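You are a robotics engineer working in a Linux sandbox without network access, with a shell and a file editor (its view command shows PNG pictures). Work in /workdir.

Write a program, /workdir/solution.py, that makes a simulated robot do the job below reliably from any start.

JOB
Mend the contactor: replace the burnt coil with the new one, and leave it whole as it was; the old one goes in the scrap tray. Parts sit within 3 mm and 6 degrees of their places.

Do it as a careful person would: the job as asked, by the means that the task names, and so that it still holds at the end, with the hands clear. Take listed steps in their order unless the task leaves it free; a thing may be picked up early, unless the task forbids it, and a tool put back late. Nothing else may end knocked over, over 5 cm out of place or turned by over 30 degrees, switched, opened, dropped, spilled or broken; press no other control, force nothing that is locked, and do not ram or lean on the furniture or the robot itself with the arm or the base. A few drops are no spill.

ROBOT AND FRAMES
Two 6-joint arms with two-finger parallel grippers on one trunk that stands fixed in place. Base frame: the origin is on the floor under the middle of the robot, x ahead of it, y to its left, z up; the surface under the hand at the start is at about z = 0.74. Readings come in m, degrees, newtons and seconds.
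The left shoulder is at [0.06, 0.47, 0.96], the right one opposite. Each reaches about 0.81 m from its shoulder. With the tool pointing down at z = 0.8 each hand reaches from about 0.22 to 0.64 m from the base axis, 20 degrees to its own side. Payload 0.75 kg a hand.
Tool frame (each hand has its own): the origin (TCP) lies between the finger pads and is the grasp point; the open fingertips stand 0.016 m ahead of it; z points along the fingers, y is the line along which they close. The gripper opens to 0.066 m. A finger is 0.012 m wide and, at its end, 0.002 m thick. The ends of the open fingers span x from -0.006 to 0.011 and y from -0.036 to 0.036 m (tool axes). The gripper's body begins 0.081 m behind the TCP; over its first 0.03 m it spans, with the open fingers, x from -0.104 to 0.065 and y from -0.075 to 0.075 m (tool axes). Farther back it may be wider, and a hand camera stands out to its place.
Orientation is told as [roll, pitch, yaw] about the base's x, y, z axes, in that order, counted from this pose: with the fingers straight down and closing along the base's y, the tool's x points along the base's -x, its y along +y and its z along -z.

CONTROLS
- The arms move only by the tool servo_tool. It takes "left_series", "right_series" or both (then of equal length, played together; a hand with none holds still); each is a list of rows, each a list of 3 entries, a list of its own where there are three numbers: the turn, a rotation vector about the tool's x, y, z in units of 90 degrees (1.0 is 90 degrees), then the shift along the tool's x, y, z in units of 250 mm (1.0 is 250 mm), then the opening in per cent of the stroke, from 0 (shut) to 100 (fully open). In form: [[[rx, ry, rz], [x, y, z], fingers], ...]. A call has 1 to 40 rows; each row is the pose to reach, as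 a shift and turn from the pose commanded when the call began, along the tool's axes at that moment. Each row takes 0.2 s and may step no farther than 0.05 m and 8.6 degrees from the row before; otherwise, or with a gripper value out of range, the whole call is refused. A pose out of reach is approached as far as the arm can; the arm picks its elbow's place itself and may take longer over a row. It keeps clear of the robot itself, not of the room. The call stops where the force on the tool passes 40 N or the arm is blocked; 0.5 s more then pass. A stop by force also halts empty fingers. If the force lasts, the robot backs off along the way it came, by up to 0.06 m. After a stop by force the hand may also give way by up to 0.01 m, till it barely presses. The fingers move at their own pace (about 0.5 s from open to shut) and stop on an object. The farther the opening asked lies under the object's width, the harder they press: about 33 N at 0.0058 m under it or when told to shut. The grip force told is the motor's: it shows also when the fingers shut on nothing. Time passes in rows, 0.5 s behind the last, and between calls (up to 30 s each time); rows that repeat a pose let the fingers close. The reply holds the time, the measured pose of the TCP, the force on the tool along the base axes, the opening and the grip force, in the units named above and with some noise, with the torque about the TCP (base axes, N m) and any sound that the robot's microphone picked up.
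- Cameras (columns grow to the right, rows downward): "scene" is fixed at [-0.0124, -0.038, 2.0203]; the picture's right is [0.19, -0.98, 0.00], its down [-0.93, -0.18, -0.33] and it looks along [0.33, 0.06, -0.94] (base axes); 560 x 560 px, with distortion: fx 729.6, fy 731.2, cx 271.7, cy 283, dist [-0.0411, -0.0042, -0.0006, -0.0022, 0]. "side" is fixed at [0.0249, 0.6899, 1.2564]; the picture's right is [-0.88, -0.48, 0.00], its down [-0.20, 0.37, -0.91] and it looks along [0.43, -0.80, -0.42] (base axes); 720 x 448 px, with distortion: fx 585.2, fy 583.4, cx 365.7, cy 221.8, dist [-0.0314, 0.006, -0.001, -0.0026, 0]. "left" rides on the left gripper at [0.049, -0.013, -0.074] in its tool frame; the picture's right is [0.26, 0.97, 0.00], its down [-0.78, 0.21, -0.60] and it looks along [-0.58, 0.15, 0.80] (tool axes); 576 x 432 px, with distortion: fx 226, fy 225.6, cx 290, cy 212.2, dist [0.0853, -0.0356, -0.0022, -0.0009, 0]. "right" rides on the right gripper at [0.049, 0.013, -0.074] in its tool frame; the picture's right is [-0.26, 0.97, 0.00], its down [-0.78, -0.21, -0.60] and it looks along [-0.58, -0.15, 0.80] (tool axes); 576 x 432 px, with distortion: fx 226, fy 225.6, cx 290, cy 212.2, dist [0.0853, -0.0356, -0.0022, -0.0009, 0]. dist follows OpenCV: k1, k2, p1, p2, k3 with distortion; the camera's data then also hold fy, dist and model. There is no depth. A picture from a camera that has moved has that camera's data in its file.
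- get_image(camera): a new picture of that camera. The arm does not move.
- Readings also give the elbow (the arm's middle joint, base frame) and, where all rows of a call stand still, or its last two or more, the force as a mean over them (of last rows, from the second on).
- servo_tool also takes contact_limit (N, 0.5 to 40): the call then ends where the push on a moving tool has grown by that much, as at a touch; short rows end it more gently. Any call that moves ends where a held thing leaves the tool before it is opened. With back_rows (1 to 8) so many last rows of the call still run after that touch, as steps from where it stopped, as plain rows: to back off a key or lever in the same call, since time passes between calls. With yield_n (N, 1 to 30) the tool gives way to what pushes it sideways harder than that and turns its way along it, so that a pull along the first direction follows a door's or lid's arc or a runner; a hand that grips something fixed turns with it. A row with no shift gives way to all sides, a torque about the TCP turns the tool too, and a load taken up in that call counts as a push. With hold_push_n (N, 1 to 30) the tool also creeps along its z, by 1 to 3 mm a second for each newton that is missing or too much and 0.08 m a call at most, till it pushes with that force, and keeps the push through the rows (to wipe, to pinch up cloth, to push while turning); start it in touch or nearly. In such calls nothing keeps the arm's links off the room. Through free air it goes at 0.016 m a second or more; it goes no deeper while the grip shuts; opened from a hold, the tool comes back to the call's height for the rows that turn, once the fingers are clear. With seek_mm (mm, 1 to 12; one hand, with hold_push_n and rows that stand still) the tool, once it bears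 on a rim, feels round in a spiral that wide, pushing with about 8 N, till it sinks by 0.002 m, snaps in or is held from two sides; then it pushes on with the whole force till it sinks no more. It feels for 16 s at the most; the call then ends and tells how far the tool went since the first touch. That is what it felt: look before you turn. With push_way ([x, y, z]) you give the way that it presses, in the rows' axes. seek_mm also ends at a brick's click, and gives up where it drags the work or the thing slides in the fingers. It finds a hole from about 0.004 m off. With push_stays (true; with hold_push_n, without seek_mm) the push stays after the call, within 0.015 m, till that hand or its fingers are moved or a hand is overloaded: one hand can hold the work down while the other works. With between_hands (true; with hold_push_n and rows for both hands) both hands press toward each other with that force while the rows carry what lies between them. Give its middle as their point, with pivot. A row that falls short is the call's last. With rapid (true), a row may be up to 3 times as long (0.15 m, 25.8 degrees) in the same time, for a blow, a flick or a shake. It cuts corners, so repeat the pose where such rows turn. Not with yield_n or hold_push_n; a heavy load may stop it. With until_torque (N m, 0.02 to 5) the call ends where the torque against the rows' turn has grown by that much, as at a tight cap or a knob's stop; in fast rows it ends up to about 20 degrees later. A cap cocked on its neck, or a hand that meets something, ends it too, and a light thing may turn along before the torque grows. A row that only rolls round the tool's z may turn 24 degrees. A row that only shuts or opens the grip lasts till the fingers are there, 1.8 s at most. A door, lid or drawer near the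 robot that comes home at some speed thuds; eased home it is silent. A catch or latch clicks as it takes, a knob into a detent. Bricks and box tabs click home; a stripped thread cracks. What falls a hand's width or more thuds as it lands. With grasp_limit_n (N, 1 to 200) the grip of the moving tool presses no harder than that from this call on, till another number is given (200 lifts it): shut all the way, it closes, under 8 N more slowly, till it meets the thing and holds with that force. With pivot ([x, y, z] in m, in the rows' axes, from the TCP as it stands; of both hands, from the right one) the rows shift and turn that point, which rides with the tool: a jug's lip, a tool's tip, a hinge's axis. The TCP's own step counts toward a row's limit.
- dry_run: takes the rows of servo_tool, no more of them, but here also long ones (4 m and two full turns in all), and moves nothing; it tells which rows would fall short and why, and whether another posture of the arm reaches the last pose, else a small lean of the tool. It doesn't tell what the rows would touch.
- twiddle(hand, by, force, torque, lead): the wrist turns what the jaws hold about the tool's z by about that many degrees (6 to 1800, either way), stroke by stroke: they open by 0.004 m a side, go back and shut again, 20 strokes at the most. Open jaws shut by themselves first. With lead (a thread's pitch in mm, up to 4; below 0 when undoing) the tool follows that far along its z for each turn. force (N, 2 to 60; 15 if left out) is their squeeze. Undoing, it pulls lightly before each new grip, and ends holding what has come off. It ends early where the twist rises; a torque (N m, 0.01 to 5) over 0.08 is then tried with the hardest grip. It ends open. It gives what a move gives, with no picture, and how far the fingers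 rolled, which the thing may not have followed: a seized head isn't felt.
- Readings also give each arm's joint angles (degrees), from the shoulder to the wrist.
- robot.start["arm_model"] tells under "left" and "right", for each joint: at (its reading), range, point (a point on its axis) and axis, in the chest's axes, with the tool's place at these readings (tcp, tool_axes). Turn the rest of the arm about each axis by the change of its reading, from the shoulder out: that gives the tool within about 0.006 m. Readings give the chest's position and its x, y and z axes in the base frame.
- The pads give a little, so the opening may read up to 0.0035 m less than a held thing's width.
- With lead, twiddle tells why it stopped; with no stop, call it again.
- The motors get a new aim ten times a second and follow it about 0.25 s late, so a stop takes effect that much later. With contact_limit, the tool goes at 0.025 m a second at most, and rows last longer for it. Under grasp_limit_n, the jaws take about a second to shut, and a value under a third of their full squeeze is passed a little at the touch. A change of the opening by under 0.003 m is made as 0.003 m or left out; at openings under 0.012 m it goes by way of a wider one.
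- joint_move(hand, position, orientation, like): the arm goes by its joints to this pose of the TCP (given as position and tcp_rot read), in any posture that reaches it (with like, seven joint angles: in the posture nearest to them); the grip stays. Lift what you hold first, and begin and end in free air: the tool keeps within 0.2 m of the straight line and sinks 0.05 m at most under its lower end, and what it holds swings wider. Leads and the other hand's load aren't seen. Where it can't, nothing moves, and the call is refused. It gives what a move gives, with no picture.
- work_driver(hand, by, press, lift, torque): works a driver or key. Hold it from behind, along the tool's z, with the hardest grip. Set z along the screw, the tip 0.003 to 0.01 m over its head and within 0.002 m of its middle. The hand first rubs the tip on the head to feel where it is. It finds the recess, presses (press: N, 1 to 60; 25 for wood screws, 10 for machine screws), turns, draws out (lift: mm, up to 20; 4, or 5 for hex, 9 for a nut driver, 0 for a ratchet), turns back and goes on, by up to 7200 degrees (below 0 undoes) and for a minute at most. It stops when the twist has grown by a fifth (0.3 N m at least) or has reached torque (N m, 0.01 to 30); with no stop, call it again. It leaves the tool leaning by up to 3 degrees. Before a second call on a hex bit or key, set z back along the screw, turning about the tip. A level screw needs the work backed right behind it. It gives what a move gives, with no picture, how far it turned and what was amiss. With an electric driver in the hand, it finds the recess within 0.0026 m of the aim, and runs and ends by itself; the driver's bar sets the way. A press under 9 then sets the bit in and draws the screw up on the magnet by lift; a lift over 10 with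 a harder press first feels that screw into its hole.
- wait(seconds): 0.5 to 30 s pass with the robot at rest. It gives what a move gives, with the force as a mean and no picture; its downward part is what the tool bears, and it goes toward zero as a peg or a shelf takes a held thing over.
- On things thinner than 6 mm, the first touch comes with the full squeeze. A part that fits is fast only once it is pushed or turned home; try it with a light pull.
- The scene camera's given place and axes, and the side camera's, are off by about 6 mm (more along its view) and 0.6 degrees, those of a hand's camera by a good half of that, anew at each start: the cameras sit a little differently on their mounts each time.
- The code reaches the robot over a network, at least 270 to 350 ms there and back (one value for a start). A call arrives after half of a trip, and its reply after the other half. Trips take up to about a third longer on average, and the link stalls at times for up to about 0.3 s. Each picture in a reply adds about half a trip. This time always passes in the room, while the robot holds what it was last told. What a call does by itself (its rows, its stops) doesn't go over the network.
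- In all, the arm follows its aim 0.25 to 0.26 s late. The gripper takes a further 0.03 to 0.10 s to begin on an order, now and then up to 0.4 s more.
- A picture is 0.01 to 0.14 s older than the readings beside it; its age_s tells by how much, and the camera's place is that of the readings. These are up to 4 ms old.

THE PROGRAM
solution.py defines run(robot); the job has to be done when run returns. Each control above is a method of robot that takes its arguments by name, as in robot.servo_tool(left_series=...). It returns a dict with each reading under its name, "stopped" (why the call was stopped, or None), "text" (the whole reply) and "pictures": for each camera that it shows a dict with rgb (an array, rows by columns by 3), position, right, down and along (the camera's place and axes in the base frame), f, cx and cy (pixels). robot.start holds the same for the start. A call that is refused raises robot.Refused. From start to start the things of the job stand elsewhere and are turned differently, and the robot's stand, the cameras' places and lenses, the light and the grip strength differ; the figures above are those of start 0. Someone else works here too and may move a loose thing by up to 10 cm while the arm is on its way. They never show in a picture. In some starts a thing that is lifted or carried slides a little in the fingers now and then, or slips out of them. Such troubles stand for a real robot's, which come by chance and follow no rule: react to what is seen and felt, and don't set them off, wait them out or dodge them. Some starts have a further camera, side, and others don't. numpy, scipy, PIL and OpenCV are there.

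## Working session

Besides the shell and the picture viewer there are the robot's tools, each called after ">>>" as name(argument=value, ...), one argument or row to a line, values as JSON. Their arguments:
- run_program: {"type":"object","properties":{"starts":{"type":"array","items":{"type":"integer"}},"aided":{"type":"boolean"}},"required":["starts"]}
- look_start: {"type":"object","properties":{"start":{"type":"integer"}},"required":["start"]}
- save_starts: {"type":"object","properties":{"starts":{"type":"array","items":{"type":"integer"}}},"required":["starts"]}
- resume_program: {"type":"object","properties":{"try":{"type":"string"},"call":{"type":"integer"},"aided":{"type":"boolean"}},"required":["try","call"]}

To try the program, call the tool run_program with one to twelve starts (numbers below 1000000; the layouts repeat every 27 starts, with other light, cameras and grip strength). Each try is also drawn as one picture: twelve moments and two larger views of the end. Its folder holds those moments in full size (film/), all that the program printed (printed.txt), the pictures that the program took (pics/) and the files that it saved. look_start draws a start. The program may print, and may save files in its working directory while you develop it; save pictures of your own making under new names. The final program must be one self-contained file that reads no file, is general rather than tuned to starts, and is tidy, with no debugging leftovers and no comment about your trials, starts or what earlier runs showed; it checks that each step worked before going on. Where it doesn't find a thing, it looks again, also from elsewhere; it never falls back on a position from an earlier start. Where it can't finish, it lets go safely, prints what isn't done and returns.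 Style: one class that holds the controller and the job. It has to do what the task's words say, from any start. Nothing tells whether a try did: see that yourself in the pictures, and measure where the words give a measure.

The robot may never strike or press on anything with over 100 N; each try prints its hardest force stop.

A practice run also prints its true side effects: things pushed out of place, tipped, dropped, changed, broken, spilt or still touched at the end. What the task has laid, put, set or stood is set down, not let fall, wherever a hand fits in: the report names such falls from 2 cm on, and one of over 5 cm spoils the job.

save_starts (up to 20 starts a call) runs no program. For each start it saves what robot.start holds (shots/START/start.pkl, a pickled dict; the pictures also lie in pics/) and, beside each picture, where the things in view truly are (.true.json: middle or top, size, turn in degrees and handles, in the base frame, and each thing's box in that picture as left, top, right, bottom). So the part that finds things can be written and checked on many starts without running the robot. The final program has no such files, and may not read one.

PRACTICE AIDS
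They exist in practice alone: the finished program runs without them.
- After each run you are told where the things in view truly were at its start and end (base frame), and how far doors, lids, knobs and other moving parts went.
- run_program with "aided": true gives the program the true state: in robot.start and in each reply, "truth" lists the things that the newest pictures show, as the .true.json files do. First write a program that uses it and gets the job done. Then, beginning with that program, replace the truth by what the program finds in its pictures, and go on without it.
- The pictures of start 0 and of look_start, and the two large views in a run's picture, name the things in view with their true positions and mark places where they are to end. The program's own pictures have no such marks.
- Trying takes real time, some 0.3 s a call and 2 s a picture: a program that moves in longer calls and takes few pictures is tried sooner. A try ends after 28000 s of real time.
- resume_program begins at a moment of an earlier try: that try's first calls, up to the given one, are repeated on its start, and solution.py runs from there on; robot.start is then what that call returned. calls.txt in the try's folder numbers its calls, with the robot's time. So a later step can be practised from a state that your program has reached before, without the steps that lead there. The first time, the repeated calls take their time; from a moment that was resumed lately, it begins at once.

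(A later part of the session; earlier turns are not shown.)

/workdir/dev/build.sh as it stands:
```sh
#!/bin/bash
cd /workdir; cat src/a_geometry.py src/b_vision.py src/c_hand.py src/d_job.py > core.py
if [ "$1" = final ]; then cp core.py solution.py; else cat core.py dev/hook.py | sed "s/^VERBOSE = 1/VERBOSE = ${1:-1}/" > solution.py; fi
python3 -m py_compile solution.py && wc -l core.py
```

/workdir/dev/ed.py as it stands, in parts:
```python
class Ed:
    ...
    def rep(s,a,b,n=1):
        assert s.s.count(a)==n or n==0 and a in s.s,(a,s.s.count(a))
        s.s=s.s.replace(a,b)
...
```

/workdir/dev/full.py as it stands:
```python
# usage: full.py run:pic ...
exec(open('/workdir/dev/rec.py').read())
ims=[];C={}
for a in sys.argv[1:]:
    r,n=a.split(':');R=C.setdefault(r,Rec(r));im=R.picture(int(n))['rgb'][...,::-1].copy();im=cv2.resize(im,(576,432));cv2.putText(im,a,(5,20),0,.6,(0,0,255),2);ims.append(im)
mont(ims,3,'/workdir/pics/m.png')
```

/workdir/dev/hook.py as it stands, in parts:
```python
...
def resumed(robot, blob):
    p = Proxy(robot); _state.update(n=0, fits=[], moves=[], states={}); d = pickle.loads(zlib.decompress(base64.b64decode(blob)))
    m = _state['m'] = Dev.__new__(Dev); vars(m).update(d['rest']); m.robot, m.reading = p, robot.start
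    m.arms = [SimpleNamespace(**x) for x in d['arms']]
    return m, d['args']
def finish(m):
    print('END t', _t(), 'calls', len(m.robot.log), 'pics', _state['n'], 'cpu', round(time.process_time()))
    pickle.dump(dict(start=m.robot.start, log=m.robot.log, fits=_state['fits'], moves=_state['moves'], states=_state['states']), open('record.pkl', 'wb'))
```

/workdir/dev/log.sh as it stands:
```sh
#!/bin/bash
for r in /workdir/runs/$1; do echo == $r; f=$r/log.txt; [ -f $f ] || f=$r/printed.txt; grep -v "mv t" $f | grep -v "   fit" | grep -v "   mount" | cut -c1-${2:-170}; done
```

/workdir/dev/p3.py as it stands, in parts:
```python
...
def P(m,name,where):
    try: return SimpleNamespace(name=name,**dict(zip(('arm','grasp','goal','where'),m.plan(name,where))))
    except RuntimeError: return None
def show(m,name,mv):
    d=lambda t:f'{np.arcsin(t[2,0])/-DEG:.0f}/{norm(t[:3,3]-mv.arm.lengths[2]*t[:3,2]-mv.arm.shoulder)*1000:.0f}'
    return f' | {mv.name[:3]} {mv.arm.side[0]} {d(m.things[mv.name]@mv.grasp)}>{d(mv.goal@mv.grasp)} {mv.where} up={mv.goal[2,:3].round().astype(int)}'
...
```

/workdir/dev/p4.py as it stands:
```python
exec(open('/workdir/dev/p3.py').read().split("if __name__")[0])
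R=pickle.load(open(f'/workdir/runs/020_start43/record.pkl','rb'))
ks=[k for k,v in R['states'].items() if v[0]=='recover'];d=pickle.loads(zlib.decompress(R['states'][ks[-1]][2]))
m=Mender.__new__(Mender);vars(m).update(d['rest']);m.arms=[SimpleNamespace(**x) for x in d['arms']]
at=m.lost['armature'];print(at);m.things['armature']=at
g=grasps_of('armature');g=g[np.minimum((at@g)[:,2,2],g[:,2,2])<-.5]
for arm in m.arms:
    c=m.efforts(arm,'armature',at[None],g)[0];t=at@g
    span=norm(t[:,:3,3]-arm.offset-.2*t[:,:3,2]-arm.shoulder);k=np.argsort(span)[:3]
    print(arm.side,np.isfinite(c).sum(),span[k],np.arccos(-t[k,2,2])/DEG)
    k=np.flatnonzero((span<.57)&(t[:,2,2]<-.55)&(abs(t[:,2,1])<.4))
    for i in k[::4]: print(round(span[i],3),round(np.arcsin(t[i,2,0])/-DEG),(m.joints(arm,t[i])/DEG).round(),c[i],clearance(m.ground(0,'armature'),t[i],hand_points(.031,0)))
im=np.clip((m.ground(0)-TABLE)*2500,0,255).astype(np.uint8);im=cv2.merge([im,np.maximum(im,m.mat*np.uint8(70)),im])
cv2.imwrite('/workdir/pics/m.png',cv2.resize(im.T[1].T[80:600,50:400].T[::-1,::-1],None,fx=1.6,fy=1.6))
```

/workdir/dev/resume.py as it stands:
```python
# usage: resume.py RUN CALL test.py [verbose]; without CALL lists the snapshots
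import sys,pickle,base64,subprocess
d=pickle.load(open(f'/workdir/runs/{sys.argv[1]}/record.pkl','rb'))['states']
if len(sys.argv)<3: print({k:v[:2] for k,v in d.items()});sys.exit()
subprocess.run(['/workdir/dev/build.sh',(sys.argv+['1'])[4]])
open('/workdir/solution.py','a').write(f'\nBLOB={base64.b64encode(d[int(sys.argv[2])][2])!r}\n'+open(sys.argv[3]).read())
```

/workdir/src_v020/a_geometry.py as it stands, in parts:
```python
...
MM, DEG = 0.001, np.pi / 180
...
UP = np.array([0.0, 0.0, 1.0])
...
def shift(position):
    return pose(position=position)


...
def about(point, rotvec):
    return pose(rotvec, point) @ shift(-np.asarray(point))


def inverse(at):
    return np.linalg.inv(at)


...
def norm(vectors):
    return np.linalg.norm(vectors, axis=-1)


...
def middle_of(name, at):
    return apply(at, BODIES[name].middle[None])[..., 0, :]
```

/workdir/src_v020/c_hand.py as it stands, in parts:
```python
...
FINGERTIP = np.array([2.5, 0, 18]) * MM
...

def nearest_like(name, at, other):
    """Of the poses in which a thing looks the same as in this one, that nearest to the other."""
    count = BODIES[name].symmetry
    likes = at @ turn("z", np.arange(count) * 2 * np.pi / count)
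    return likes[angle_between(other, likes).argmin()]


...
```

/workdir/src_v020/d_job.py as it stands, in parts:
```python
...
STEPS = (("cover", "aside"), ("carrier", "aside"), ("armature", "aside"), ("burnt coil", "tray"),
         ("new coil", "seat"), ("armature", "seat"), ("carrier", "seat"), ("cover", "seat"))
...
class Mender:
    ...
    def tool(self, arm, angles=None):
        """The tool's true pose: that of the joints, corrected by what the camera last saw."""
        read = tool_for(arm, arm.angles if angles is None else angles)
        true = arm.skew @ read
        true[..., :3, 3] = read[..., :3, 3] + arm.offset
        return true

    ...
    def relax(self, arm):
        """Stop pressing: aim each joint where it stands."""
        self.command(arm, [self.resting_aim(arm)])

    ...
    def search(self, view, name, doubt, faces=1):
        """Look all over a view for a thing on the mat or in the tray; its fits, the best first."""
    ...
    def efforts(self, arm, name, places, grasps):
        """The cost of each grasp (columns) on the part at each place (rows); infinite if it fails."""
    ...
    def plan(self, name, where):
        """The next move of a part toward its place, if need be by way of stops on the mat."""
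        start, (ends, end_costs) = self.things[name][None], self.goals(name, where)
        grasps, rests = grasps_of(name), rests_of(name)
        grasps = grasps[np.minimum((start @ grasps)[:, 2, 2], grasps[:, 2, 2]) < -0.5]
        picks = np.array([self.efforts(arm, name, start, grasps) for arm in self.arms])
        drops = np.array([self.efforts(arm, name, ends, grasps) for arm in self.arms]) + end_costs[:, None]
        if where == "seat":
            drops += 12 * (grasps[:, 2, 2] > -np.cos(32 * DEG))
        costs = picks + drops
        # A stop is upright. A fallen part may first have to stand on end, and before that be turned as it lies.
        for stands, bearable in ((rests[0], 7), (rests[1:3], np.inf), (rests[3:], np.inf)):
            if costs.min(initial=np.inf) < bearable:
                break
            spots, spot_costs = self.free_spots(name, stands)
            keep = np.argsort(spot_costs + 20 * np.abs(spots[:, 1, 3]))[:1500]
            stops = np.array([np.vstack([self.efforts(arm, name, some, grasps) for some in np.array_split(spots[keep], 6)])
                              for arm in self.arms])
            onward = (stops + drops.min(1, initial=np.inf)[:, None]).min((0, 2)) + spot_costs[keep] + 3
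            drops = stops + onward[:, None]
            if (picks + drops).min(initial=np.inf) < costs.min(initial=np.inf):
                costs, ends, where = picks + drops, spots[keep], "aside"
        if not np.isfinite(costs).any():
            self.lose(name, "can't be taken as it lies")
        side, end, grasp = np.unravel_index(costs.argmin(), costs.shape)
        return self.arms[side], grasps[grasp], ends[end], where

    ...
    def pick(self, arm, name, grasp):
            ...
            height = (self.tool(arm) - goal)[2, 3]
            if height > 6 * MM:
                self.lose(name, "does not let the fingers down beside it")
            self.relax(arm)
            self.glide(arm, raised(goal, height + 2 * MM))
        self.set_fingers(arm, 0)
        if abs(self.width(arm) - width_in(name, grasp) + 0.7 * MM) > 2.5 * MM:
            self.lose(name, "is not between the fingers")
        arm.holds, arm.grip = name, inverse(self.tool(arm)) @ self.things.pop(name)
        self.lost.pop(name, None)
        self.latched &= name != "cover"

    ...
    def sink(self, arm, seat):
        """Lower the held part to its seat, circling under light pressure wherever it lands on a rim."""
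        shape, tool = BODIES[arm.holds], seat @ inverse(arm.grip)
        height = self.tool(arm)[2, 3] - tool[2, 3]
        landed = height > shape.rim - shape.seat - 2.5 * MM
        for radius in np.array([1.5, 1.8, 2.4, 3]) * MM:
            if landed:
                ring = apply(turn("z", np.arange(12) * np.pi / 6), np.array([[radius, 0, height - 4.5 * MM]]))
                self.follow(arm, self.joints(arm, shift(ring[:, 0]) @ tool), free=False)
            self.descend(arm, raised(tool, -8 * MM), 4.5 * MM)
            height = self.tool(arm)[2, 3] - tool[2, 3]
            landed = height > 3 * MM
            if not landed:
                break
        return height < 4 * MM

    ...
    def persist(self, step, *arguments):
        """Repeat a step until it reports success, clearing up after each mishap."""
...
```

View /workdir/pics/m.png

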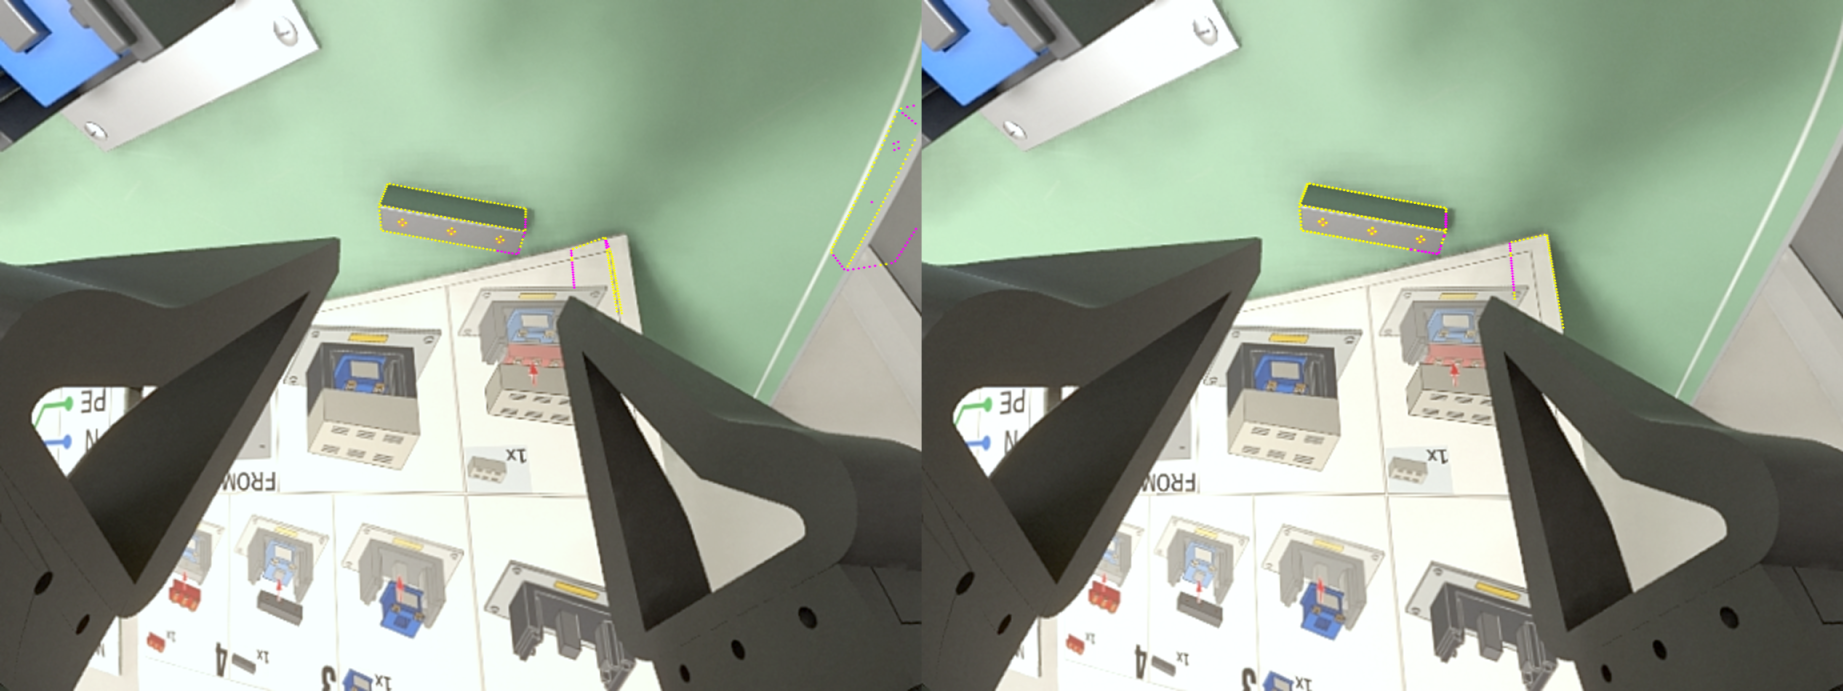

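```bash
cd /workdir; cat > /tmp/e.py <<'E'
exec(open('/workdir/dev/ed.py').read())
with Ed('src/c_hand.py') as e:
    e.rep('''def nearest_like(''','''def squared(name, grip):
    """A part's pose in the hand once the shut fingers have turned it flat and centred it."""
    grip = about(FINGERTIP, np.cross(grip[:3, :3] @ grip[1, :3].round(), [0, 1, 0])) @ grip
    return shift([0, -middle_of(name, grip)[1], 0]) @ grip


def nearest_like(''')
with Ed('src/d_job.py') as e:
    e.rep('''        picks = np.array([self.efforts(arm, name, start, grasps) for arm in self.arms])
''','''        takes = grasps @ CANTS[:, None]
        picks = np.array([[self.efforts(arm, name, start, some) for some in takes] for arm in self.arms])
        picks[:, 1:] += 15
        cants, picks = picks.argmin(1), picks.min(1)
''')
    e.rep('''        return self.arms[side], grasps[grasp], ends[end], where''','''        return self.arms[side], takes[cants[side, 0, grasp], grasp], ends[end], where''')
    e.rep('''SWEEP = ''','''# A part at the end of the reach is taken with the hand canted toward either finger.
CANTS = about(FINGERTIP, np.outer([0, -16, 16], [DEG, 0, 0])) @ shift(np.outer([0, -3, -3], MM * UP))
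SWEEP = ''')
    e.rep('''arm.holds, arm.grip = name, inverse(self.tool(arm)) @ self.things.pop(name)''','''arm.holds, arm.grip = name, squared(name, inverse(self.tool(arm)) @ self.things.pop(name))''')
    e.rep('''            if landed:
                ring =''','''            if landed:
                self.relax(arm)
                ring =''')
E
python3 /tmp/e.py; dev/build.sh 1; cat >> dev/p4.py <<'E'
mv=P(m,'armature','seat');print(mv and show(m,'armature',mv)); print(mv and (at@mv.grasp))
E
python3 dev/p4.py; python3 dev/resume.py 020_start43; dev/log.sh '020_start43' 190 | head -24
```

```text
1290 core.py
[[ 0.    0.49 -0.87  0.53]
 [-0.    0.87  0.49  0.14]
 [ 1.    0.    0.    0.75]
 [ 0.    0.    0.    1.  ]]
left 0 [0.42 0.42 0.42] [90. 90. 90.]
right 0 [0.59 0.6  0.6 ] [60. 60. 55.]
 | arm l -40/509>50/537 aside up=[0 1 0]
[[-0.37 -0.93 -0.06  0.52]
 [-0.67  0.31 -0.67  0.16]
 [ 0.64 -0.21 -0.74  0.76]
 [ 0.    0.    0.    1.  ]]
{3: ('advance', 'cover'), 29: ('advance', 'carrier'), 54: ('advance', 'armature'), 65: ('recover', ()), 69: ('advance', 'armature'), 73: ('advance', 'burnt coil'), 101: ('advance', 'new coil'), 112: ('insert', 'new coil'), 143: ('recover', ()), 147: ('advance', 'armature'), 151: ('recover', ()), 154: ('advance', 'armature'), 158: ('recover', ()), 161: ('advance', 'armature'), 165: ('recover', ()), 168: ('advance', 'armature'), 172: ('recover', ()), 175: ('advance', 'armature'), 179: ('recover', ()), 182: ('advance', 'armature'), 186: ('recover', ()), 189: ('advance', 'armature'), 193: ('recover', ()), 196: ('advance', 'armature'), 200: ('recover', ()), 203: ('advance', 'armature'), 207: ('recover', ()), 210: ('advance', 'armature'), 214: ('recover', ()), 217: ('advance', 'armature'), 221: ('recover', ())}
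== /workdir/runs/020_start43
  t=9 p0 SEARCH base 0.69/441 [387.36  47.6 ] up=[0. 0. 1.]; 0.27/404 [218.68 348.17] up=[0. 0. 1.]; 0.25/395 [610.61 171.43] up=[0. 0. 1.];
  t=9 p0 SEARCH tray 0.68/252 [ 357.96 -109.9 ] up=[0. 0. 1.]; 0.26/199 [ 414.51 -169.89] up=[0. 0. 1.]; 0.20/256 [ 326.09 -171.11] up=[0. 0. 1.];
  t=9 p0 SEARCH new coil 0.89/141 [ 301.49 -217.57] up=[0. 0. 1.]; 0.90/141 [ 301.61 -217.65] up=[0. 0. 1.]; 0.89/141 [ 301.44 -217.73] up=[0. 0. 1.];
t=9 call 3 p1 PLAN cover->aside left via=aside up=[0. 0. 1.]>[0. 0. 1.] from [387.41  68.68 822.15] lean 5 span 0.508 roll 42 to [280.04 241.08 770.15] lean 5 span 0.305 roll 53
  t=33 descend touch=False e=[ 1.13 -1.03  1.78] F=[3.4, -4.4, 6.5]
  t=40 call 17 HEARD pop STOP None F=[-0.8, 3.3, -7.5] w=55.1
  t=40 grip 55.1 F=[-0.8, 3.3, -7.5] skew=[-1.06  4.91  4.16] off=[-10.26  11.54   3.13]
  t=43 p3 grip moved [-0.55  0.3  -2.29] [ 0.13 -0.08  0.23]
  t=50 descend touch=True e=[ 1.44 -1.03 24.39] F=[-1.0, 1.6, 21.7]
t=56 call 29 p5 PLAN carrier->aside left via=aside up=[0. 0. 1.]>[0. 0. 1.] from [387.37  48.26 817.16] lean 10 span 0.510 roll 46 to [400.   220.66 764.16] lean 10 span 0.402 roll 69
  t=70 descend touch=False e=[-1.09  0.47 -1.1 ] F=[-7.1, 10.3, 4.6]
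  t=75 grip 31.3 F=[0.4, 0.5, 6.3] skew=[-1.28  4.96  4.16] off=[-9.33 12.04  3.26]
  t=78 p7 grip moved [-0.93  0.83  1.11] [-0.24 -0.2   0.24]
  t=86 descend touch=True e=[ 1.55 -0.8  22.15] F=[-8.6, 6.5, 16.0]
t=92 call 54 p9 PLAN armature->aside left via=aside up=[0. 0. 1.]>[0. 0. 1.] from [387.37  48.26 810.26] lean 10 span 0.509 roll 45 to [500.   200.66 764.16] lean 10 span 0.499 roll 70
  t=105 descend touch=False e=[ 0.95 -1.51  0.57] F=[-3.8, 5.0, 4.5]
  t=108 grip 19.4 F=[-13.0, 16.0, 2.8] skew=[-1.17  4.85  4.21] off=[-10.09  12.35   3.83]
  t=112 call 65 HEARD None STOP stopped in row 11 (left hand): the held thing left the tool; the commanded pose is now the measured one F=[10.0, -6.0, 0.5] w=0.0
Trouble: the armature left the fingers.
  t=122 p11 SEARCH armature 0.72/76 [518.18 140.19] up=[0. 0. 1.]; 0.34/77 [ 587.87 -169.44] up=[0. 0. 1.]; 0.31/77 [563.44 211.54] up=[0. 0. 1.];
  t=128 p12 SEARCH armature 0.93/173 [520.31 141.61] up=[-1.  0.  0.]; 0.93/173 [520.29 141.61] up=[-1.  0.  0.]; 0.76/116 [574.77 216.67] up=[ 0. -1.  0.];
t=128 call 73 p13 PLAN burnt coil->tray right via=tray up=[0. 0. 1.]>[0. 0. 1.] from [387.35  40.76 780.84] lean 30 span 0.525 roll -59 to [ 351.16 -110.58  772.84] lean 30 span 0.399 roll 1
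  t=160 descend touch=False e=[-1.84 -0.68 -2.02] F=[-11.6, -14.1, 5.1]
```

```bash
cd /workdir; cat > dev/t15.py <<'E'

def run(robot):
    import io, contextlib
    m, a = resumed(robot, BLOB); buf = io.StringIO()
    steps = list(STEPS)[list(STEPS).index(a):]
    with contextlib.redirect_stdout(buf):
        try:
            while steps and m.persist(m.advance, *steps[0]): del steps[0]
            m.persist(m.withdraw); print('left', steps)
        except Exception: print('CRASH', traceback.format_exc())
        finish(m)
    open('log.txt', 'w').write(buf.getvalue())
    print('\n'.join([l[:90] for l in buf.getvalue().split('\n') if l.startswith(('Trouble', 'left', 'END', 'CRASH')) or 'snap' in l][-7:]))
E
python3 dev/resume.py 020_start43 147 dev/t15.py 2; sed -n 145,150p runs/020_start43/calls.txt
```

```text
1290 core.py
145 269.9 s servo_tool
146 271.6 s servo_tool
147 272.9 s servo_tool
148 278.6 s servo_tool
149 279.0 s get_image
150 284.0 s servo_tool
```

>>> resume_program(
  try="020_start43",
  call=147,
)

```text
start 43: the program ran to its end; ended at 761 s after 284 calls; force stops 0; side effects: none; picture: runs/021_start43/film.png
truly, at the start (base frame, m): new coil middle [0.314, -0.221, 0.755], turned 91.0 degrees; arc cover middle [0.4, 0.045, 0.809], turned -90.0 degrees; burnt coil middle [0.4, 0.045, 0.767], turned -90.0 degrees; scrap tray top [0.373, -0.114, 0.744], turned -84.0 degrees; scrap tray middle [0.373, -0.114, 0.755], turned -84.0 degrees; blue plug middle [0.325, -0.371, 0.746], turned -90.0 degrees; brown plug middle [0.285, -0.371, 0.746], turned -90.0 degrees; black plug middle [0.365, -0.383, 0.746], turned -90.0 degrees; green plug middle [0.245, -0.383, 0.746], turned -90.0 degrees; grey plug middle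 [0.205, -0.395, 0.746], turned -90.0 degrees; leaflet middle [0.672, 0.016, 0.873], turned -89.0 degrees
truly, at the end (base frame, m): new coil middle [0.4, 0.045, 0.767], turned -90.0 degrees; arc cover middle [0.4, 0.045, 0.809], turned -90.0 degrees; burnt coil middle [0.369, -0.112, 0.759], turned -174.0 degrees; scrap tray top [0.373, -0.114, 0.744], turned -84.0 degrees; black plug middle [0.365, -0.383, 0.746], turned -90.0 degrees; blue plug middle [0.325, -0.371, 0.746], turned -90.0 degrees; brown plug middle [0.285, -0.371, 0.746], turned -90.0 degrees; green plug middle [0.245, -0.383, 0.746], turned -90.0 degrees; grey plug middle [0.205, -0.395, 0.746], turned -90.0 degrees; wiring chart middle [0.699, -0.47, 0.873], turned -90.0 degrees; scrap tray middle [0.373, -0.114, 0.755], turned -84.0 degrees
Trouble: the armature is not between the fingers.
Trouble: the cover can't be made out in the hand.
Trouble: the cover is not where it was expected.
  t=752 call 280 HEARD snap STOP None F=[4.6, -6.5, 26.0] w=0.0
left []
END t 760.9 calls 284 pics 50 cpu 64
```

```bash
cd /workdir; dev/log.sh '021_start43' 200
```

```text
== /workdir/runs/021_start43
  t=279 p0 SEARCH armature 0.75/76 [518.09 140.35] up=[0. 0. 1.]; 0.33/77 [563.35 211.08] up=[0. 0. 1.]; 0.34/79 [ 576.81 -187.8 ] up=[0. 0. 1.];
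  t=284 p1 SEARCH armature 0.93/174 [520.26 141.96] up=[-1.  0.  0.]; 0.93/174 [520.19 141.95] up=[-1.  0.  0.]; 0.84/104 [576.01 216.82] up=[ 0. -1.  0.];
t=284 call 4 p2 PLAN armature->seat left via=aside up=[1. 0. 0.]>[0. 1. 0.] from [522.41 157.79 763.86] lean -40 span 0.509 roll -52 to [273.89   5.71 792.89] lean 50 span 0.537 roll 110
  t=306 descend touch=False e=[-1.19  0.37  0.76] F=[-6.9, 4.3, 6.0]
  t=310 grip 0.0 F=[-3.5, 2.0, 5.5] skew=[-1.18  4.84  4.21] off=[-10.09  12.35   3.21]
Trouble: the armature is not between the fingers.
  t=320 p4 SEARCH armature 0.65/76 [527.03 135.52] up=[0. 0. 1.]; 0.41/79 [ 578.13 -187.94] up=[0. 0. 1.]; 0.35/77 [563.35 209.88] up=[0. 0. 1.];
  t=326 p5 SEARCH armature 0.88/172 [529.7  136.53] up=[-1.  0.  0.]; 0.88/172 [529.87 136.41] up=[-1.  0.  0.]; 0.51/168 [578.58 233.94] up=[0. 1. 0.];
t=326 call 25 p6 PLAN armature->seat left via=aside up=[1. 0. 0.]>[ 0. -1.  0.] from [519.89 131.23 767.97] lean 35 span 0.542 roll -127 to [489.76  15.86 787.53] lean -55 span 0.466 roll -19
  t=350 descend touch=False e=[ 0.45 -1.35  2.16] F=[2.7, -4.9, 3.4]
  t=352 grip 15.4 F=[-11.7, 13.8, 7.2] skew=[-1.18  4.82  4.21] off=[-10.09  12.35  -5.27]
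  t=359 p8 grip moved [-1.88  0.15 -0.55] [-0.16  1.28 -0.36]
  t=369 descend touch=True e=[ 1.18 -1.82 14.59] F=[-11.4, 10.8, 11.3]
t=374 call 52 p10 PLAN armature->seat right via=aside up=[ 0. -1.  0.]>[0. 0. 1.] from [492.55  -5.69 790.18] lean -40 span 0.530 roll -110 to [280.    67.82 759.49] lean 50 span 0.449 roll -126
  t=408 descend touch=False e=[-0.47 -0.06 -0.46] F=[-4.4, -6.3, 5.5]
  t=409 grip 19.4 F=[-8.6, -12.1, 5.3] skew=[ 1.16  2.52 -4.63] off=[-11.41   0.93   2.53]
  t=416 p12 grip moved [ 0.12 -0.83 -0.2 ] [-0.04 -2.24 -0.33]
  t=425 descend touch=True e=[ 0.2   1.93 24.19] F=[0.7, -1.8, 7.7]
t=430 call 82 p14 PLAN armature->seat left via=seat up=[ 0. -0.  1.]>[0. 0. 1.] from [280.83  83.63 764.16] lean 10 span 0.416 roll 40 to [387.37  48.26 810.26] lean 10 span 0.509 roll 46
  t=450 descend touch=False e=[ 0.26  0.86 -1.2 ] F=[-6.8, 12.8, 5.8]
  t=456 grip 19.4 F=[-5.7, 9.5, 4.5] skew=[-1.49  3.84  4.14] off=[-10.26  11.54   2.86]
  t=469 p18 entered [-2.09  0.9   8.87] [ 0.37  1.53 -0.22]
  t=473 descend touch=True e=[ 0.94 -0.55  9.36] F=[-8.2, 10.0, 15.6]
  t=473 sunk True [ 0.51 -0.44  1.36] [ 0.26  1.05 -0.07]
  t=479 SEATED? armature [ 0.73 -0.53  0.06] [-0.    0.   -0.02]
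t=479 call 113 p20 PLAN carrier->seat left via=seat up=[0. 0. 1.]>[0. 0. 1.] from [402.56 221.15 764.16] lean 10 span 0.404 roll 66 to [387.37  48.26 817.16] lean 10 span 0.510 roll 44
  t=491 descend touch=False e=[-0.81  0.28 -0.79] F=[-1.3, 2.6, 5.4]
  t=497 grip 31.3 F=[-5.1, 4.7, 4.9] skew=[-1.5   4.    4.14] off=[-10.26  11.54   3.67]
  t=514 p25 entered [-0.   -0.51  8.27] [ 0.62  0.17 -0.03]
  t=522 descend touch=True e=[ 0.87 -1.96  7.59] F=[-9.5, 10.5, 12.2]
  t=522 sunk True [ 0.73 -2.05 -0.4 ] [-0.21  0.36  0.15]
  t=528 SEATED? carrier [ 0.84 -1.84  0.28] [-0.01  0.   -0.16]
t=528 call 148 p27 PLAN cover->seat left via=seat up=[-0.  0.  1.]>[0. 0. 1.] from [282.93 241.31 770.15] lean 5 span 0.307 roll 46 to [387.41  68.68 822.15] lean 5 span 0.508 roll 42
  t=542 descend touch=False e=[-0.04 -0.2  -0.42] F=[-2.4, 4.3, 5.9]
  t=544 grip 55.1 F=[-3.7, 3.6, 3.9] skew=[-0.68  3.12  4.15] off=[-10.26  11.54   1.53]
  t=545 p29 grip moved [-1.4  -0.03  0.98] [-0.11 -0.27  0.46]
Trouble: the cover can't be made out in the hand.
  t=565 descend touch=True e=[ 0.57  0.84 12.35] F=[-1.4, 2.9, 20.8]
Trouble: the cover is not where it was expected.
  t=581 p33 SEARCH cover 0.50/237 [395.28 242.07] up=[0. 0. 1.]; 0.24/233 [218.44 349.18] up=[0. 0. 1.]; 0.22/218 [ 593.44 -143.14] up=[0. 0. 1.];
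  t=587 p34 SEARCH cover 0.93/360 [399.83 248.49] up=[ 0.  0. -1.]; 0.69/231 [590.75 212.01] up=[ 0. -1.  0.]; 0.38/183 [577.99  90.62] up=[ 0.  0. -1.];
t=587 call 185 p35 PLAN cover->seat left via=aside up=[ 0.  0. -1.]>[0. 1. 0.] from [391.39 253.11 775.31] lean -35 span 0.511 roll -3 to [280.   161.69 780.37] lean 55 span 0.525 roll -160
  t=606 descend touch=False e=[-0.82  0.79  0.04] F=[-6.8, 6.4, 5.7]
  t=609 grip 55.1 F=[-6.0, 3.8, 6.0] skew=[-2.24  4.27  4.1 ] off=[-10.26  11.54   8.05]
  t=616 p37 grip moved [-0.69  0.5   0.8 ] [0.34 1.48 0.28]
  t=625 descend touch=True e=[ 0.38 -0.42 17.75] F=[-0.8, 1.3, 11.3]
t=631 call 209 p39 PLAN cover->seat left via=aside up=[ 0.  1. -0.]>[0. 0. 1.] from [281.89 189.43 821.65] lean -50 span 0.257 roll -27 to [409.42 211.81 767.4 ] lean 40 span 0.371 roll -136
  t=657 descend touch=False e=[-0.34 -0.69  0.19] F=[-0.1, 0.4, 6.5]
  t=658 grip 55.1 F=[-7.4, 2.8, 8.1] skew=[-3.82  3.35  4.09] off=[-10.09  12.35  12.45]
  t=667 p41 grip moved [2.98 0.23 1.23] [-0.2   3.91 -0.06]
  t=675 descend touch=True e=[ 2.05 -3.68 19.94] F=[-3.2, 3.9, 13.1]
t=681 call 237 p43 PLAN cover->seat left via=seat up=[0. 0. 1.]>[0. 0. 1.] from [420.73 210.22 770.15] lean 5 span 0.434 roll -54 to [387.41  68.68 822.15] lean 5 span 0.508 roll 45
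  t=697 descend touch=False e=[-1.67  0.51 -1.18] F=[-7.1, 5.8, 5.0]
  t=700 grip 55.1 F=[-4.9, 4.4, 5.2] skew=[-1.7   4.18  4.18] off=[-10.09  12.35   1.17]
  t=724 p48 entered [ 0.05 -0.49  4.36] [ 0.31 -0.19 -0.52]
  t=731 descend touch=True e=[ 0.44 -0.15  9.47] F=[-20.9, 25.0, 10.6]
  t=731 sunk True [ 0.17 -0.07  1.41] [ 0.17  0.24 -0.39]
  t=736 SEATED? cover [ 0.21 -0.29  0.56] [ 0.01 -0.   -0.26]
  t=740 grip 0.0 F=[3.0, -2.8, -6.8] skew=[-1.28  4.98  3.84] off=[-10.25  11.95   3.93]
  t=752 call 280 HEARD snap STOP None F=[4.6, -6.5, 26.0] w=0.0
left []
END t 760.9 calls 284 pics 50 cpu 64
```

View /workdir/runs/021_start43/film.png

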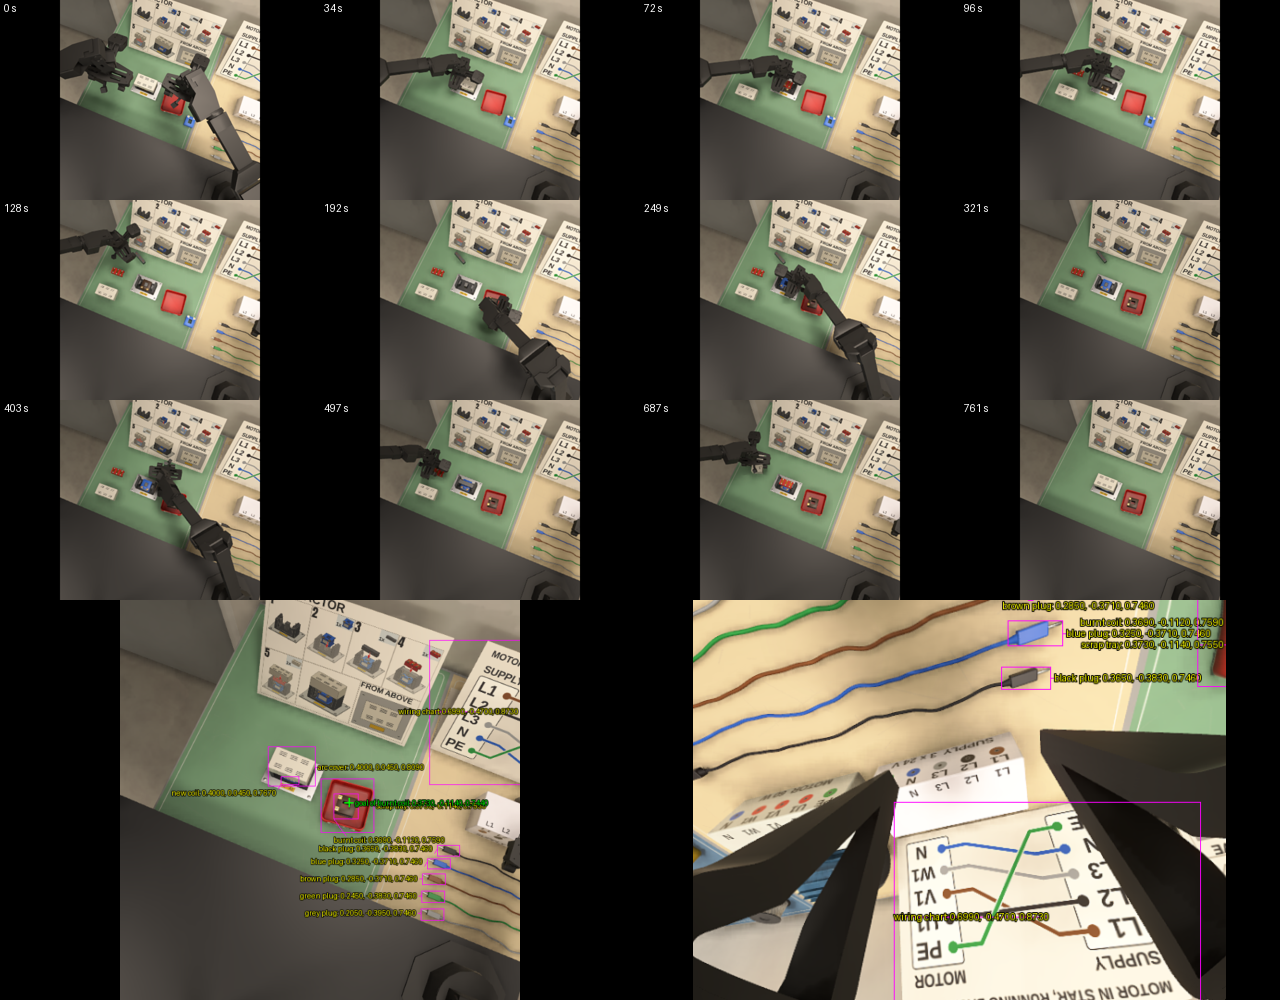

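```bash
cd /workdir; ls runs/021_start43/pics | head -80 | tr '\n' ' '; awk '/t=544 grip/,/Trouble: the cover is not/' runs/021_start43/log.txt | cut -c1-230; python3 dev/full.py 021_start43:{28,29,30,31,32,34}
```

```text
180_scene.json 180_scene.png 182_left.json 182_left.png 185_left.json 185_left.png 188_left.json 188_left.png 203_scene.json 203_scene.png 205_left.json 205_left.png 208_left.json 208_left.png 210_left.json 210_left.png 221_left.json 221_left.png 234_left.json 234_left.png 239_right.json 239_right.png 241_right.json 241_right.png 254_right.json 254_right.png 267_right.json 267_right.png 270_left.json 270_left.png 272_left.json 272_left.png 283_left.json 283_left.png 285_left.json 285_left.png 289_left.json 289_left.png 300_left.json 300_left.png 302_left.json 302_left.png 304_left.json 304_left.png 316_left.json 316_left.png 318_left.json 318_left.png 320_left.json 320_left.png 325_left.json 325_left.png 337_left.json 337_left.png 339_left.json 339_left.png 341_left.json 341_left.png 349_left.json 349_left.png 351_left.json 351_left.png 355_left.json 355_left.png 367_left.json 367_left.png 373_scene.json 373_scene.png 375_left.json 375_left.png 377_left.json 377_left.png 379_left.json 379_left.png 388_left.json 388_left.png 400_left.json 400_left.png 402_left.json 402_left.png   t=544 grip 55.1 F=[-3.7, 3.6, 3.9] skew=[-0.68  3.12  4.15] off=[-10.26  11.54   1.53]
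     mv t=545 glide n=3 z=48.2 e=[ 0.5 -0.6 -2. ] want=[ 0.   -3.46 -0.25  0.24  3.7  -0.27] miss=[ 0.01  0.61 -0.5  -0.04  0.36 -0.43] F=[-1.4, 1.2, -11.6]
   fit p29 ['cover'] s=0.76 n=721 u=1.8 d=[-0.13  0.   -0.1 ] r=[ 0.01 -0.01 -0.12]
   fit p29 ['cover'] s=0.98 n=721 u=1.4 d=[-0.08 -1.39 -0.88] r=[-0.28 -0.14 -0.45]
   fit p29 ['cover'] s=0.97 n=722 u=0.7 d=[-0.08 -1.39 -0.88] r=[-0.3  -0.15 -0.45]
  t=545 p29 grip moved [-1.4  -0.03  0.98] [-0.11 -0.27  0.46]
     mv t=550 travel n=12 z=131.6 e=[-3.81 -7.46 12.64] want=[ -5.88  21.02 -54.81   3.57  32.36  -8.15] miss=[-0.59 -1.12 -0.44 -0.66  0.21 -0.75] F=[-15.1, 14.0, 8.9]
   fit p30 ['cover'] s=0.03 n=718 u=0.0 d=[ 0. -0. -0.] r=[0. 0. 0.]
   fit p30 ['cover'] s=0.04 n=710 u=0.8 d=[0.51 0.07 0.75] r=[-0.03  0.02  0.09]
   fit p30 ['cover'] s=0.07 n=611 u=2.3 d=[-0.78  2.3  -2.03] r=[12.56  0.19 -0.21]
Trouble: the cover can't be made out in the hand.
     mv t=556 travel n=11 z=45.9 e=[3.57 1.04 0.65] want=[ 16.31  -6.06  30.59   4.28 -24.29 -46.78] miss=[ 0.33  0.13 -0.39  0.13 -0.01 -0.02] F=[5.6, -4.2, 9.5]
   fit p31 ['cover'] s=0.02 n=731 u=0.1 d=[ 0.   -0.    0.01] r=[-0.   -0.01 -0.  ]
   fit p31 ['cover'] s=0.03 n=733 u=1.3 d=[-0.51 -0.72  0.66] r=[ 0.06 -0.01  0.17]
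   fit p31 ['cover'] s=0.13 n=757 u=2.2 d=[-1.78  1.02 11.28] r=[-2.15 -3.71  0.38]
     mv t=558 nudge n=1 z=37.8 e=[-0.64  1.31 -2.82] want=[ 0.    0.65  0.   -1.13  0.    1.09] miss=[ 0.15  0.29  0.14 -0.19 -0.19  0.91] F=[0.4, -1.7, 8.1]
     mv t=560 nudge n=1 z=33.0 e=[-1.21  1.41 -1.01] want=[ 0.    0.53  0.    0.   -0.89 -0.57] miss=[0.05 0.08 0.07 0.01 0.29 0.27] F=[-0.1, 0.9, 9.5]
     mv t=561 nudge n=1 z=29.2 e=[-0.57  0.83 -1.07] want=[ 0.    0.39  0.   -0.22 -0.89 -0.25] miss=[-0.01  0.05  0.18  0.22 -0.14  0.25] F=[3.7, -2.3, 8.7]
     mv t=562 nudge n=1 z=27.0 e=[-0.27  0.73  0.61] want=[ 0.    0.39  0.   -0.2  -0.63 -0.31] miss=[-0.   -0.1   0.02  0.2   0.24  0.21] F=[0.0, 1.1, 8.5]
     mv t=563 nudge n=1 z=21.4 e=[-0.33  0.19 -1.1 ] want=[ 0.    0.61  0.    0.   -0.8  -0.27] miss=[-0.    0.15 -0.01 -0.   -0.02  0.07] F=[2.4, -0.4, 7.9]
     mv t=564 nudge n=1 z=19.8 e=[-0.15  0.29  1.05] want=[ 0.    0.36  0.    0.   -0.48  0.  ] miss=[ 0.02 -0.17  0.07  0.    0.12 -0.2 ] F=[1.7, -0.3, 12.4]
     mv t=565 nudge n=1 z=19.6 e=[0.19 0.26 4.72] want=[ 0.    0.67  0.    0.   -0.76  0.  ] miss=[ 0.02 -0.65  0.03  0.01  0.61 -0.1 ] F=[-1.4, 2.9, 20.8]
  t=565 descend touch=True e=[ 0.57  0.84 12.35] F=[-1.4, 2.9, 20.8]
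     mv t=569 glide n=4 z=53.2 e=[-1.2  1.  -5.1] want=[ 0.   -4.94 -0.35 -0.38  5.28  0.5 ] miss=[ 0.06  0.6   0.12 -0.13 -0.31  0.1 ] F=[-2.0, 2.2, -9.9]
   fit p32 ['cover'] s=0.15 n=774 u=2.1 d=[-1.7   3.53 11.83] r=[1.06 0.19 0.72]
Trouble: the cover is not where it was expected.
```

View /workdir/pics/m.png

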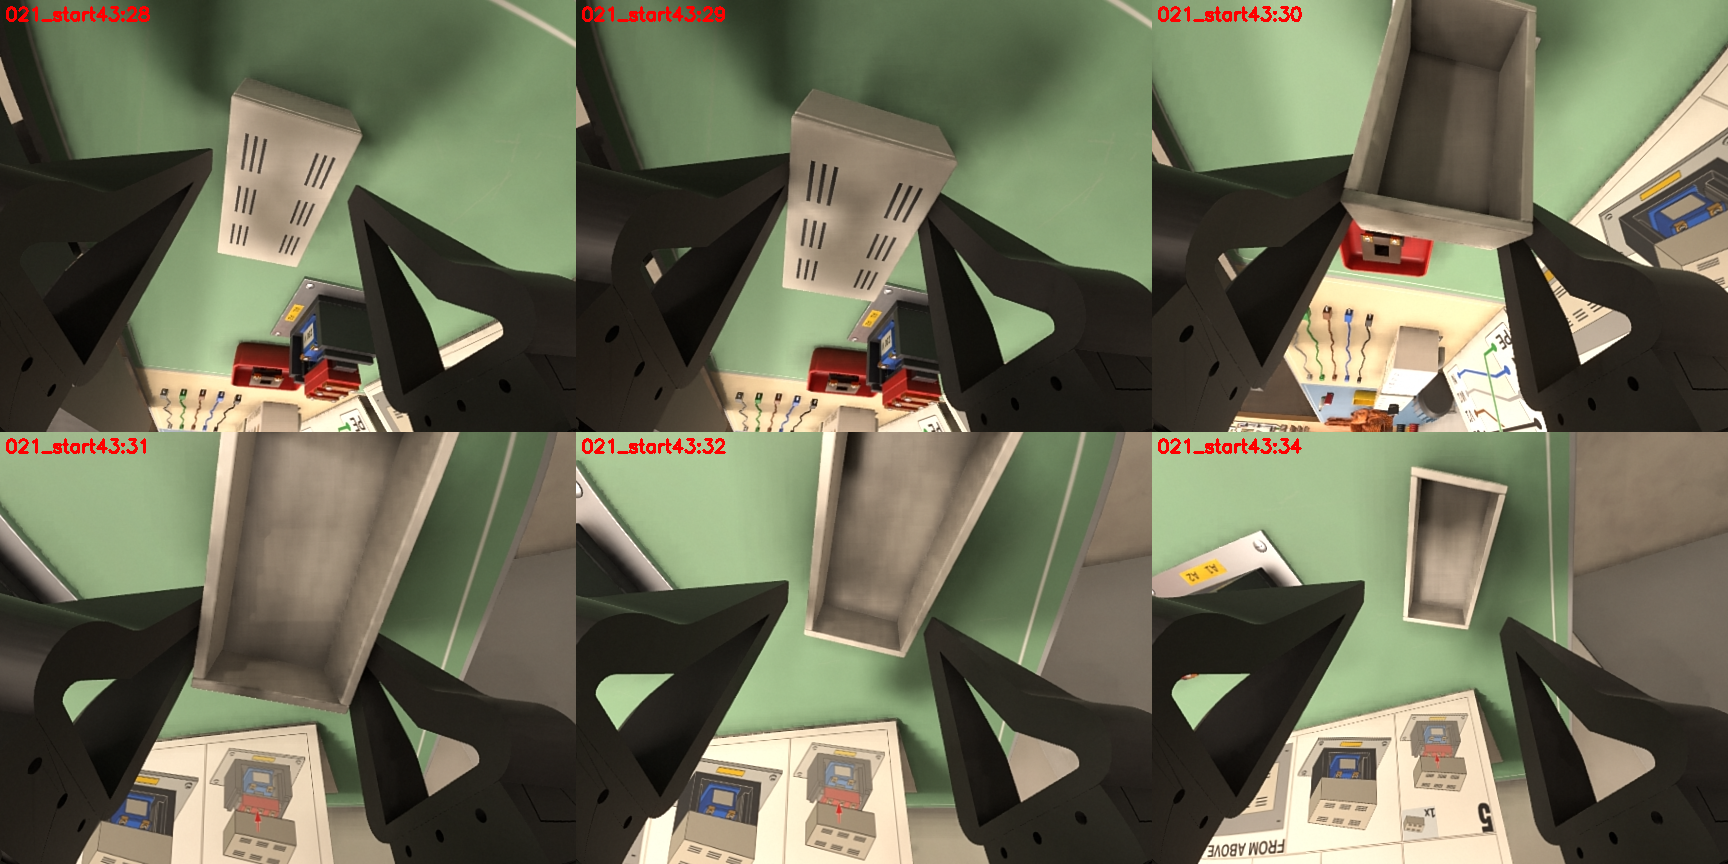

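```bash
cd /workdir; python3 - <<'E'
import glob,re
import numpy as np
for f in sorted(glob.glob('runs/01[6-8]_*/log.txt')+glob.glob('runs/020_*/log.txt')):
    name=None
    for l in open(f):
        m=re.search(r'PLAN (.*?)->(\w+)',l)
        if m: name=m.group(1)+'>'+m.group(2)
        m=re.search(r'grip moved \[(.*?)\] \[(.*?)\]',l)
        if m:
            d=np.array(m.group(1).split(),float);r=np.array(m.group(2).split(),float)
            if np.linalg.norm(d)>4.5 or np.linalg.norm(r)>4: print(f[5:17],name,d,r)
        if 'left the fingers' in l or 'made out' in l: print(f[5:17],name,l.strip())
E
awk '/t=284 call 4/,/Trouble: the armature is not bet/' runs/021_start43/log.txt | cut -c1-200;  awk '/t=326 call 25/,/t=352 grip/' runs/021_start43/log.txt | grep -v "mv t" | cut -c1-200; python3 dev/full.py 021_start43:{1,2,3,5,6,7}
```

```text
016_start16/ new coil>seat Trouble: the new coil left the fingers.
016_start17/ burnt coil>tray [ 1.46 -0.09  4.57] [ 0.17  0.3  -0.13]
016_start19/ armature>seat [-6.97 -0.17 -1.08] [-0.07 -2.45 -0.06]
016_start19/ armature>seat [ 3.46 -0.85 -3.58] [-0.02  1.   -0.47]
016_start20/ armature>aside [-3.56  1.3   3.82] [-0.15 -1.06  0.59]
016_start20/ new coil>seat [ 2.04 -0.04  5.56] [ 0.07 -0.42  0.02]
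016_start7/l new coil>seat Trouble: the new coil left the fingers.
017_start14/ burnt coil>tray [1.43 0.05 5.01] [-0.04 -0.44  0.13]
017_start17/ burnt coil>tray Trouble: the burnt coil left the fingers.
017_start17/ cover>seat [ 1.88 -0.13  2.89] [0.59 5.63 0.16]
017_start26/ cover>aside Trouble: the cover left the fingers.
017_start26/ burnt coil>tray [ 2.79 -0.16  1.56] [ 0.3   4.46 -0.22]
017_start26/ cover>seat [ 2.35 -0.38  2.82] [0.46 6.22 0.47]
017_start7/l armature>seat Trouble: the armature left the fingers.
018_start27/ cover>aside [-1.39  1.99 10.63] [-2.14  1.17 -1.07]
018_start27/ burnt coil>tray [ 1.02 -0.57  4.62] [ 0.32 -0.48 -0.2 ]
018_start28/ armature>seat [-2.48  0.61  4.01] [ 0.24 -2.17  0.79]
018_start29/ burnt coil>tray [ 1.15 -0.06  4.68] [ 0.18  1.12 -0.19]
018_start30/ carrier>aside Trouble: the carrier left the fingers.
018_start34/ new coil>seat [ 0.53 -0.15  5.9 ] [ 0.11  0.66 -0.13]
018_start37/ new coil>seat Trouble: the new coil left the fingers.
018_start37/ armature>seat [ 4.13 -2.72 -6.13] [-0.54 -3.25 -0.71]
018_start38/ new coil>seat [2.1  0.09 4.85] [-0.36  0.06  0.16]
020_start37/ armature>seat [-4.04 -4.    5.29] [  0.94 -16.8   -0.1 ]
020_start39/ armature>seat [-5.24  1.1   0.28] [-0.59 -3.45  0.22]
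020_start40/ new coil>seat [1.16 1.28 8.54] [-0.02 -0.58 -0.03]
020_start42/ carrier>seat [ 9.72  1.35 16.51] [0.12 1.61 0.31]
020_start42/ carrier>seat Trouble: the carrier left the fingers.
020_start43/ armature>aside Trouble: the armature left the fingers.
t=284 call 4 p2 PLAN armature->seat left via=aside up=[1. 0. 0.]>[0. 1. 0.] from [522.41 157.79 763.86] lean -40 span 0.509 roll -52 to [273.89   5.71 792.89] lean 50 span 0.537 roll 110
     mv t=296 travel n=11 z=74.8 e=[-0.94 -0.87 -1.11] want=[ 17.25  17.94 -14.57 -52.8   16.37 -53.95] miss=[-0.02  0.26 -0.14 -0.27  0.31  0.35] F=[-19.1, 6.4, 5.8]
   fit p2 ['armature'] s=0.60 n=206 u=1.6 d=[-8.59 12.66  0.46] r=[-0.   -0.    1.79]
     mv t=298 glide n=3 z=52.5 e=[ 1.89 -0.57  2.05] want=[-1.3   0.73  4.01 -3.28 -5.34  2.48] miss=[ 0.19  0.33 -0.93 -0.03  0.95  0.22] F=[5.2, -0.4, 5.0]
     mv t=299 nudge n=1 z=49.8 e=[-0.3   0.54 -1.  ] want=[-0.19  0.    0.    0.96  0.   -1.41] miss=[ 0.05  0.    0.28 -0.28 -0.21  0.21] F=[5.1, -0.7, 4.0]
   fit p3 ['armature'] s=0.51 n=247 u=0.4 d=[ 0.5  -1.    0.16] r=[ 0.01  0.01 -1.  ]
     mv t=301 nudge n=1 z=44.3 e=[-1.76 -0.01 -0.39] want=[ 0.    0.69  0.   -1.17 -0.57  2.43] miss=[-0.09 -0.05  0.08  0.37  0.23 -0.83] F=[-0.8, 1.1, 5.8]
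     mv t=302 nudge n=1 z=41.4 e=[-0.07 -0.54  1.49] want=[ 0.    0.51  0.   -0.55 -0.83  1.28] miss=[-0.02 -0.23  0.24 -0.34 -0.13  0.32] F=[3.3, 0.0, 5.0]
     mv t=303 nudge n=1 z=35.0 e=[-0.86  0.28 -0.1 ] want=[ 0.    0.68  0.   -0.31 -0.53  0.62] miss=[ 0.01 -0.04  0.08  0.11  0.14 -0.02] F=[-2.3, 2.7, 5.8]
     mv t=304 nudge n=1 z=28.7 e=[-2.01  0.54 -1.56] want=[ 0.    0.58  0.   -0.69 -0.63  0.84] miss=[-0.03  0.1   0.02  0.41  0.34 -0.44] F=[-9.9, 5.3, 6.3]
     mv t=306 nudge n=1 z=26.1 e=[-0.77  0.23  0.65] want=[ 0.    0.43  0.   -0.84 -0.81  1.09] miss=[-0.   -0.08 -0.06  0.35  0.32 -0.29] F=[-6.9, 4.3, 6.0]
  t=306 descend touch=False e=[-1.19  0.37  0.76] F=[-6.9, 4.3, 6.0]
     mv t=307 nudge n=1 z=24.3 e=[-1.06  0.3   0.33] want=[ 0.    0.28  0.   -0.48 -0.39  0.48] miss=[ 0.   -0.07  0.02  0.29  0.3   0.02] F=[-5.8, 3.6, 6.3]
     mv t=308 nudge n=1 z=24.8 e=[ 0.57 -0.81  0.27] want=[ 0.    0.    0.   -0.26 -0.28  0.  ] miss=[-0.02  0.04 -0.03 -0.36 -0.11  0.3 ] F=[-2.4, 1.6, 6.2]
  t=310 grip 0.0 F=[-3.5, 2.0, 5.5] skew=[-1.18  4.84  4.21] off=[-10.09  12.35   3.21]
Trouble: the armature is not between the fingers.
t=326 call 25 p6 PLAN armature->seat left via=aside up=[1. 0. 0.]>[ 0. -1.  0.] from [519.89 131.23 767.97] lean 35 span 0.542 roll -127 to [489.76  15.86 787.53] lean -55 span 0.466 roll -19
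   fit p6 ['armature'] s=0.75 n=240 u=2.9 d=[-1.85 -6.71  8.5 ] r=[ 0.01  0.02 -0.93]
   fit p7 ['armature'] s=0.61 n=251 u=0.3 d=[-1.13 -0.35  0.14] r=[0.   0.01 0.08]
  t=350 descend touch=False e=[ 0.45 -1.35  2.16] F=[2.7, -4.9, 3.4]
  t=352 grip 15.4 F=[-11.7, 13.8, 7.2] skew=[-1.18  4.82  4.21] off=[-10.09  12.35  -5.27]
```

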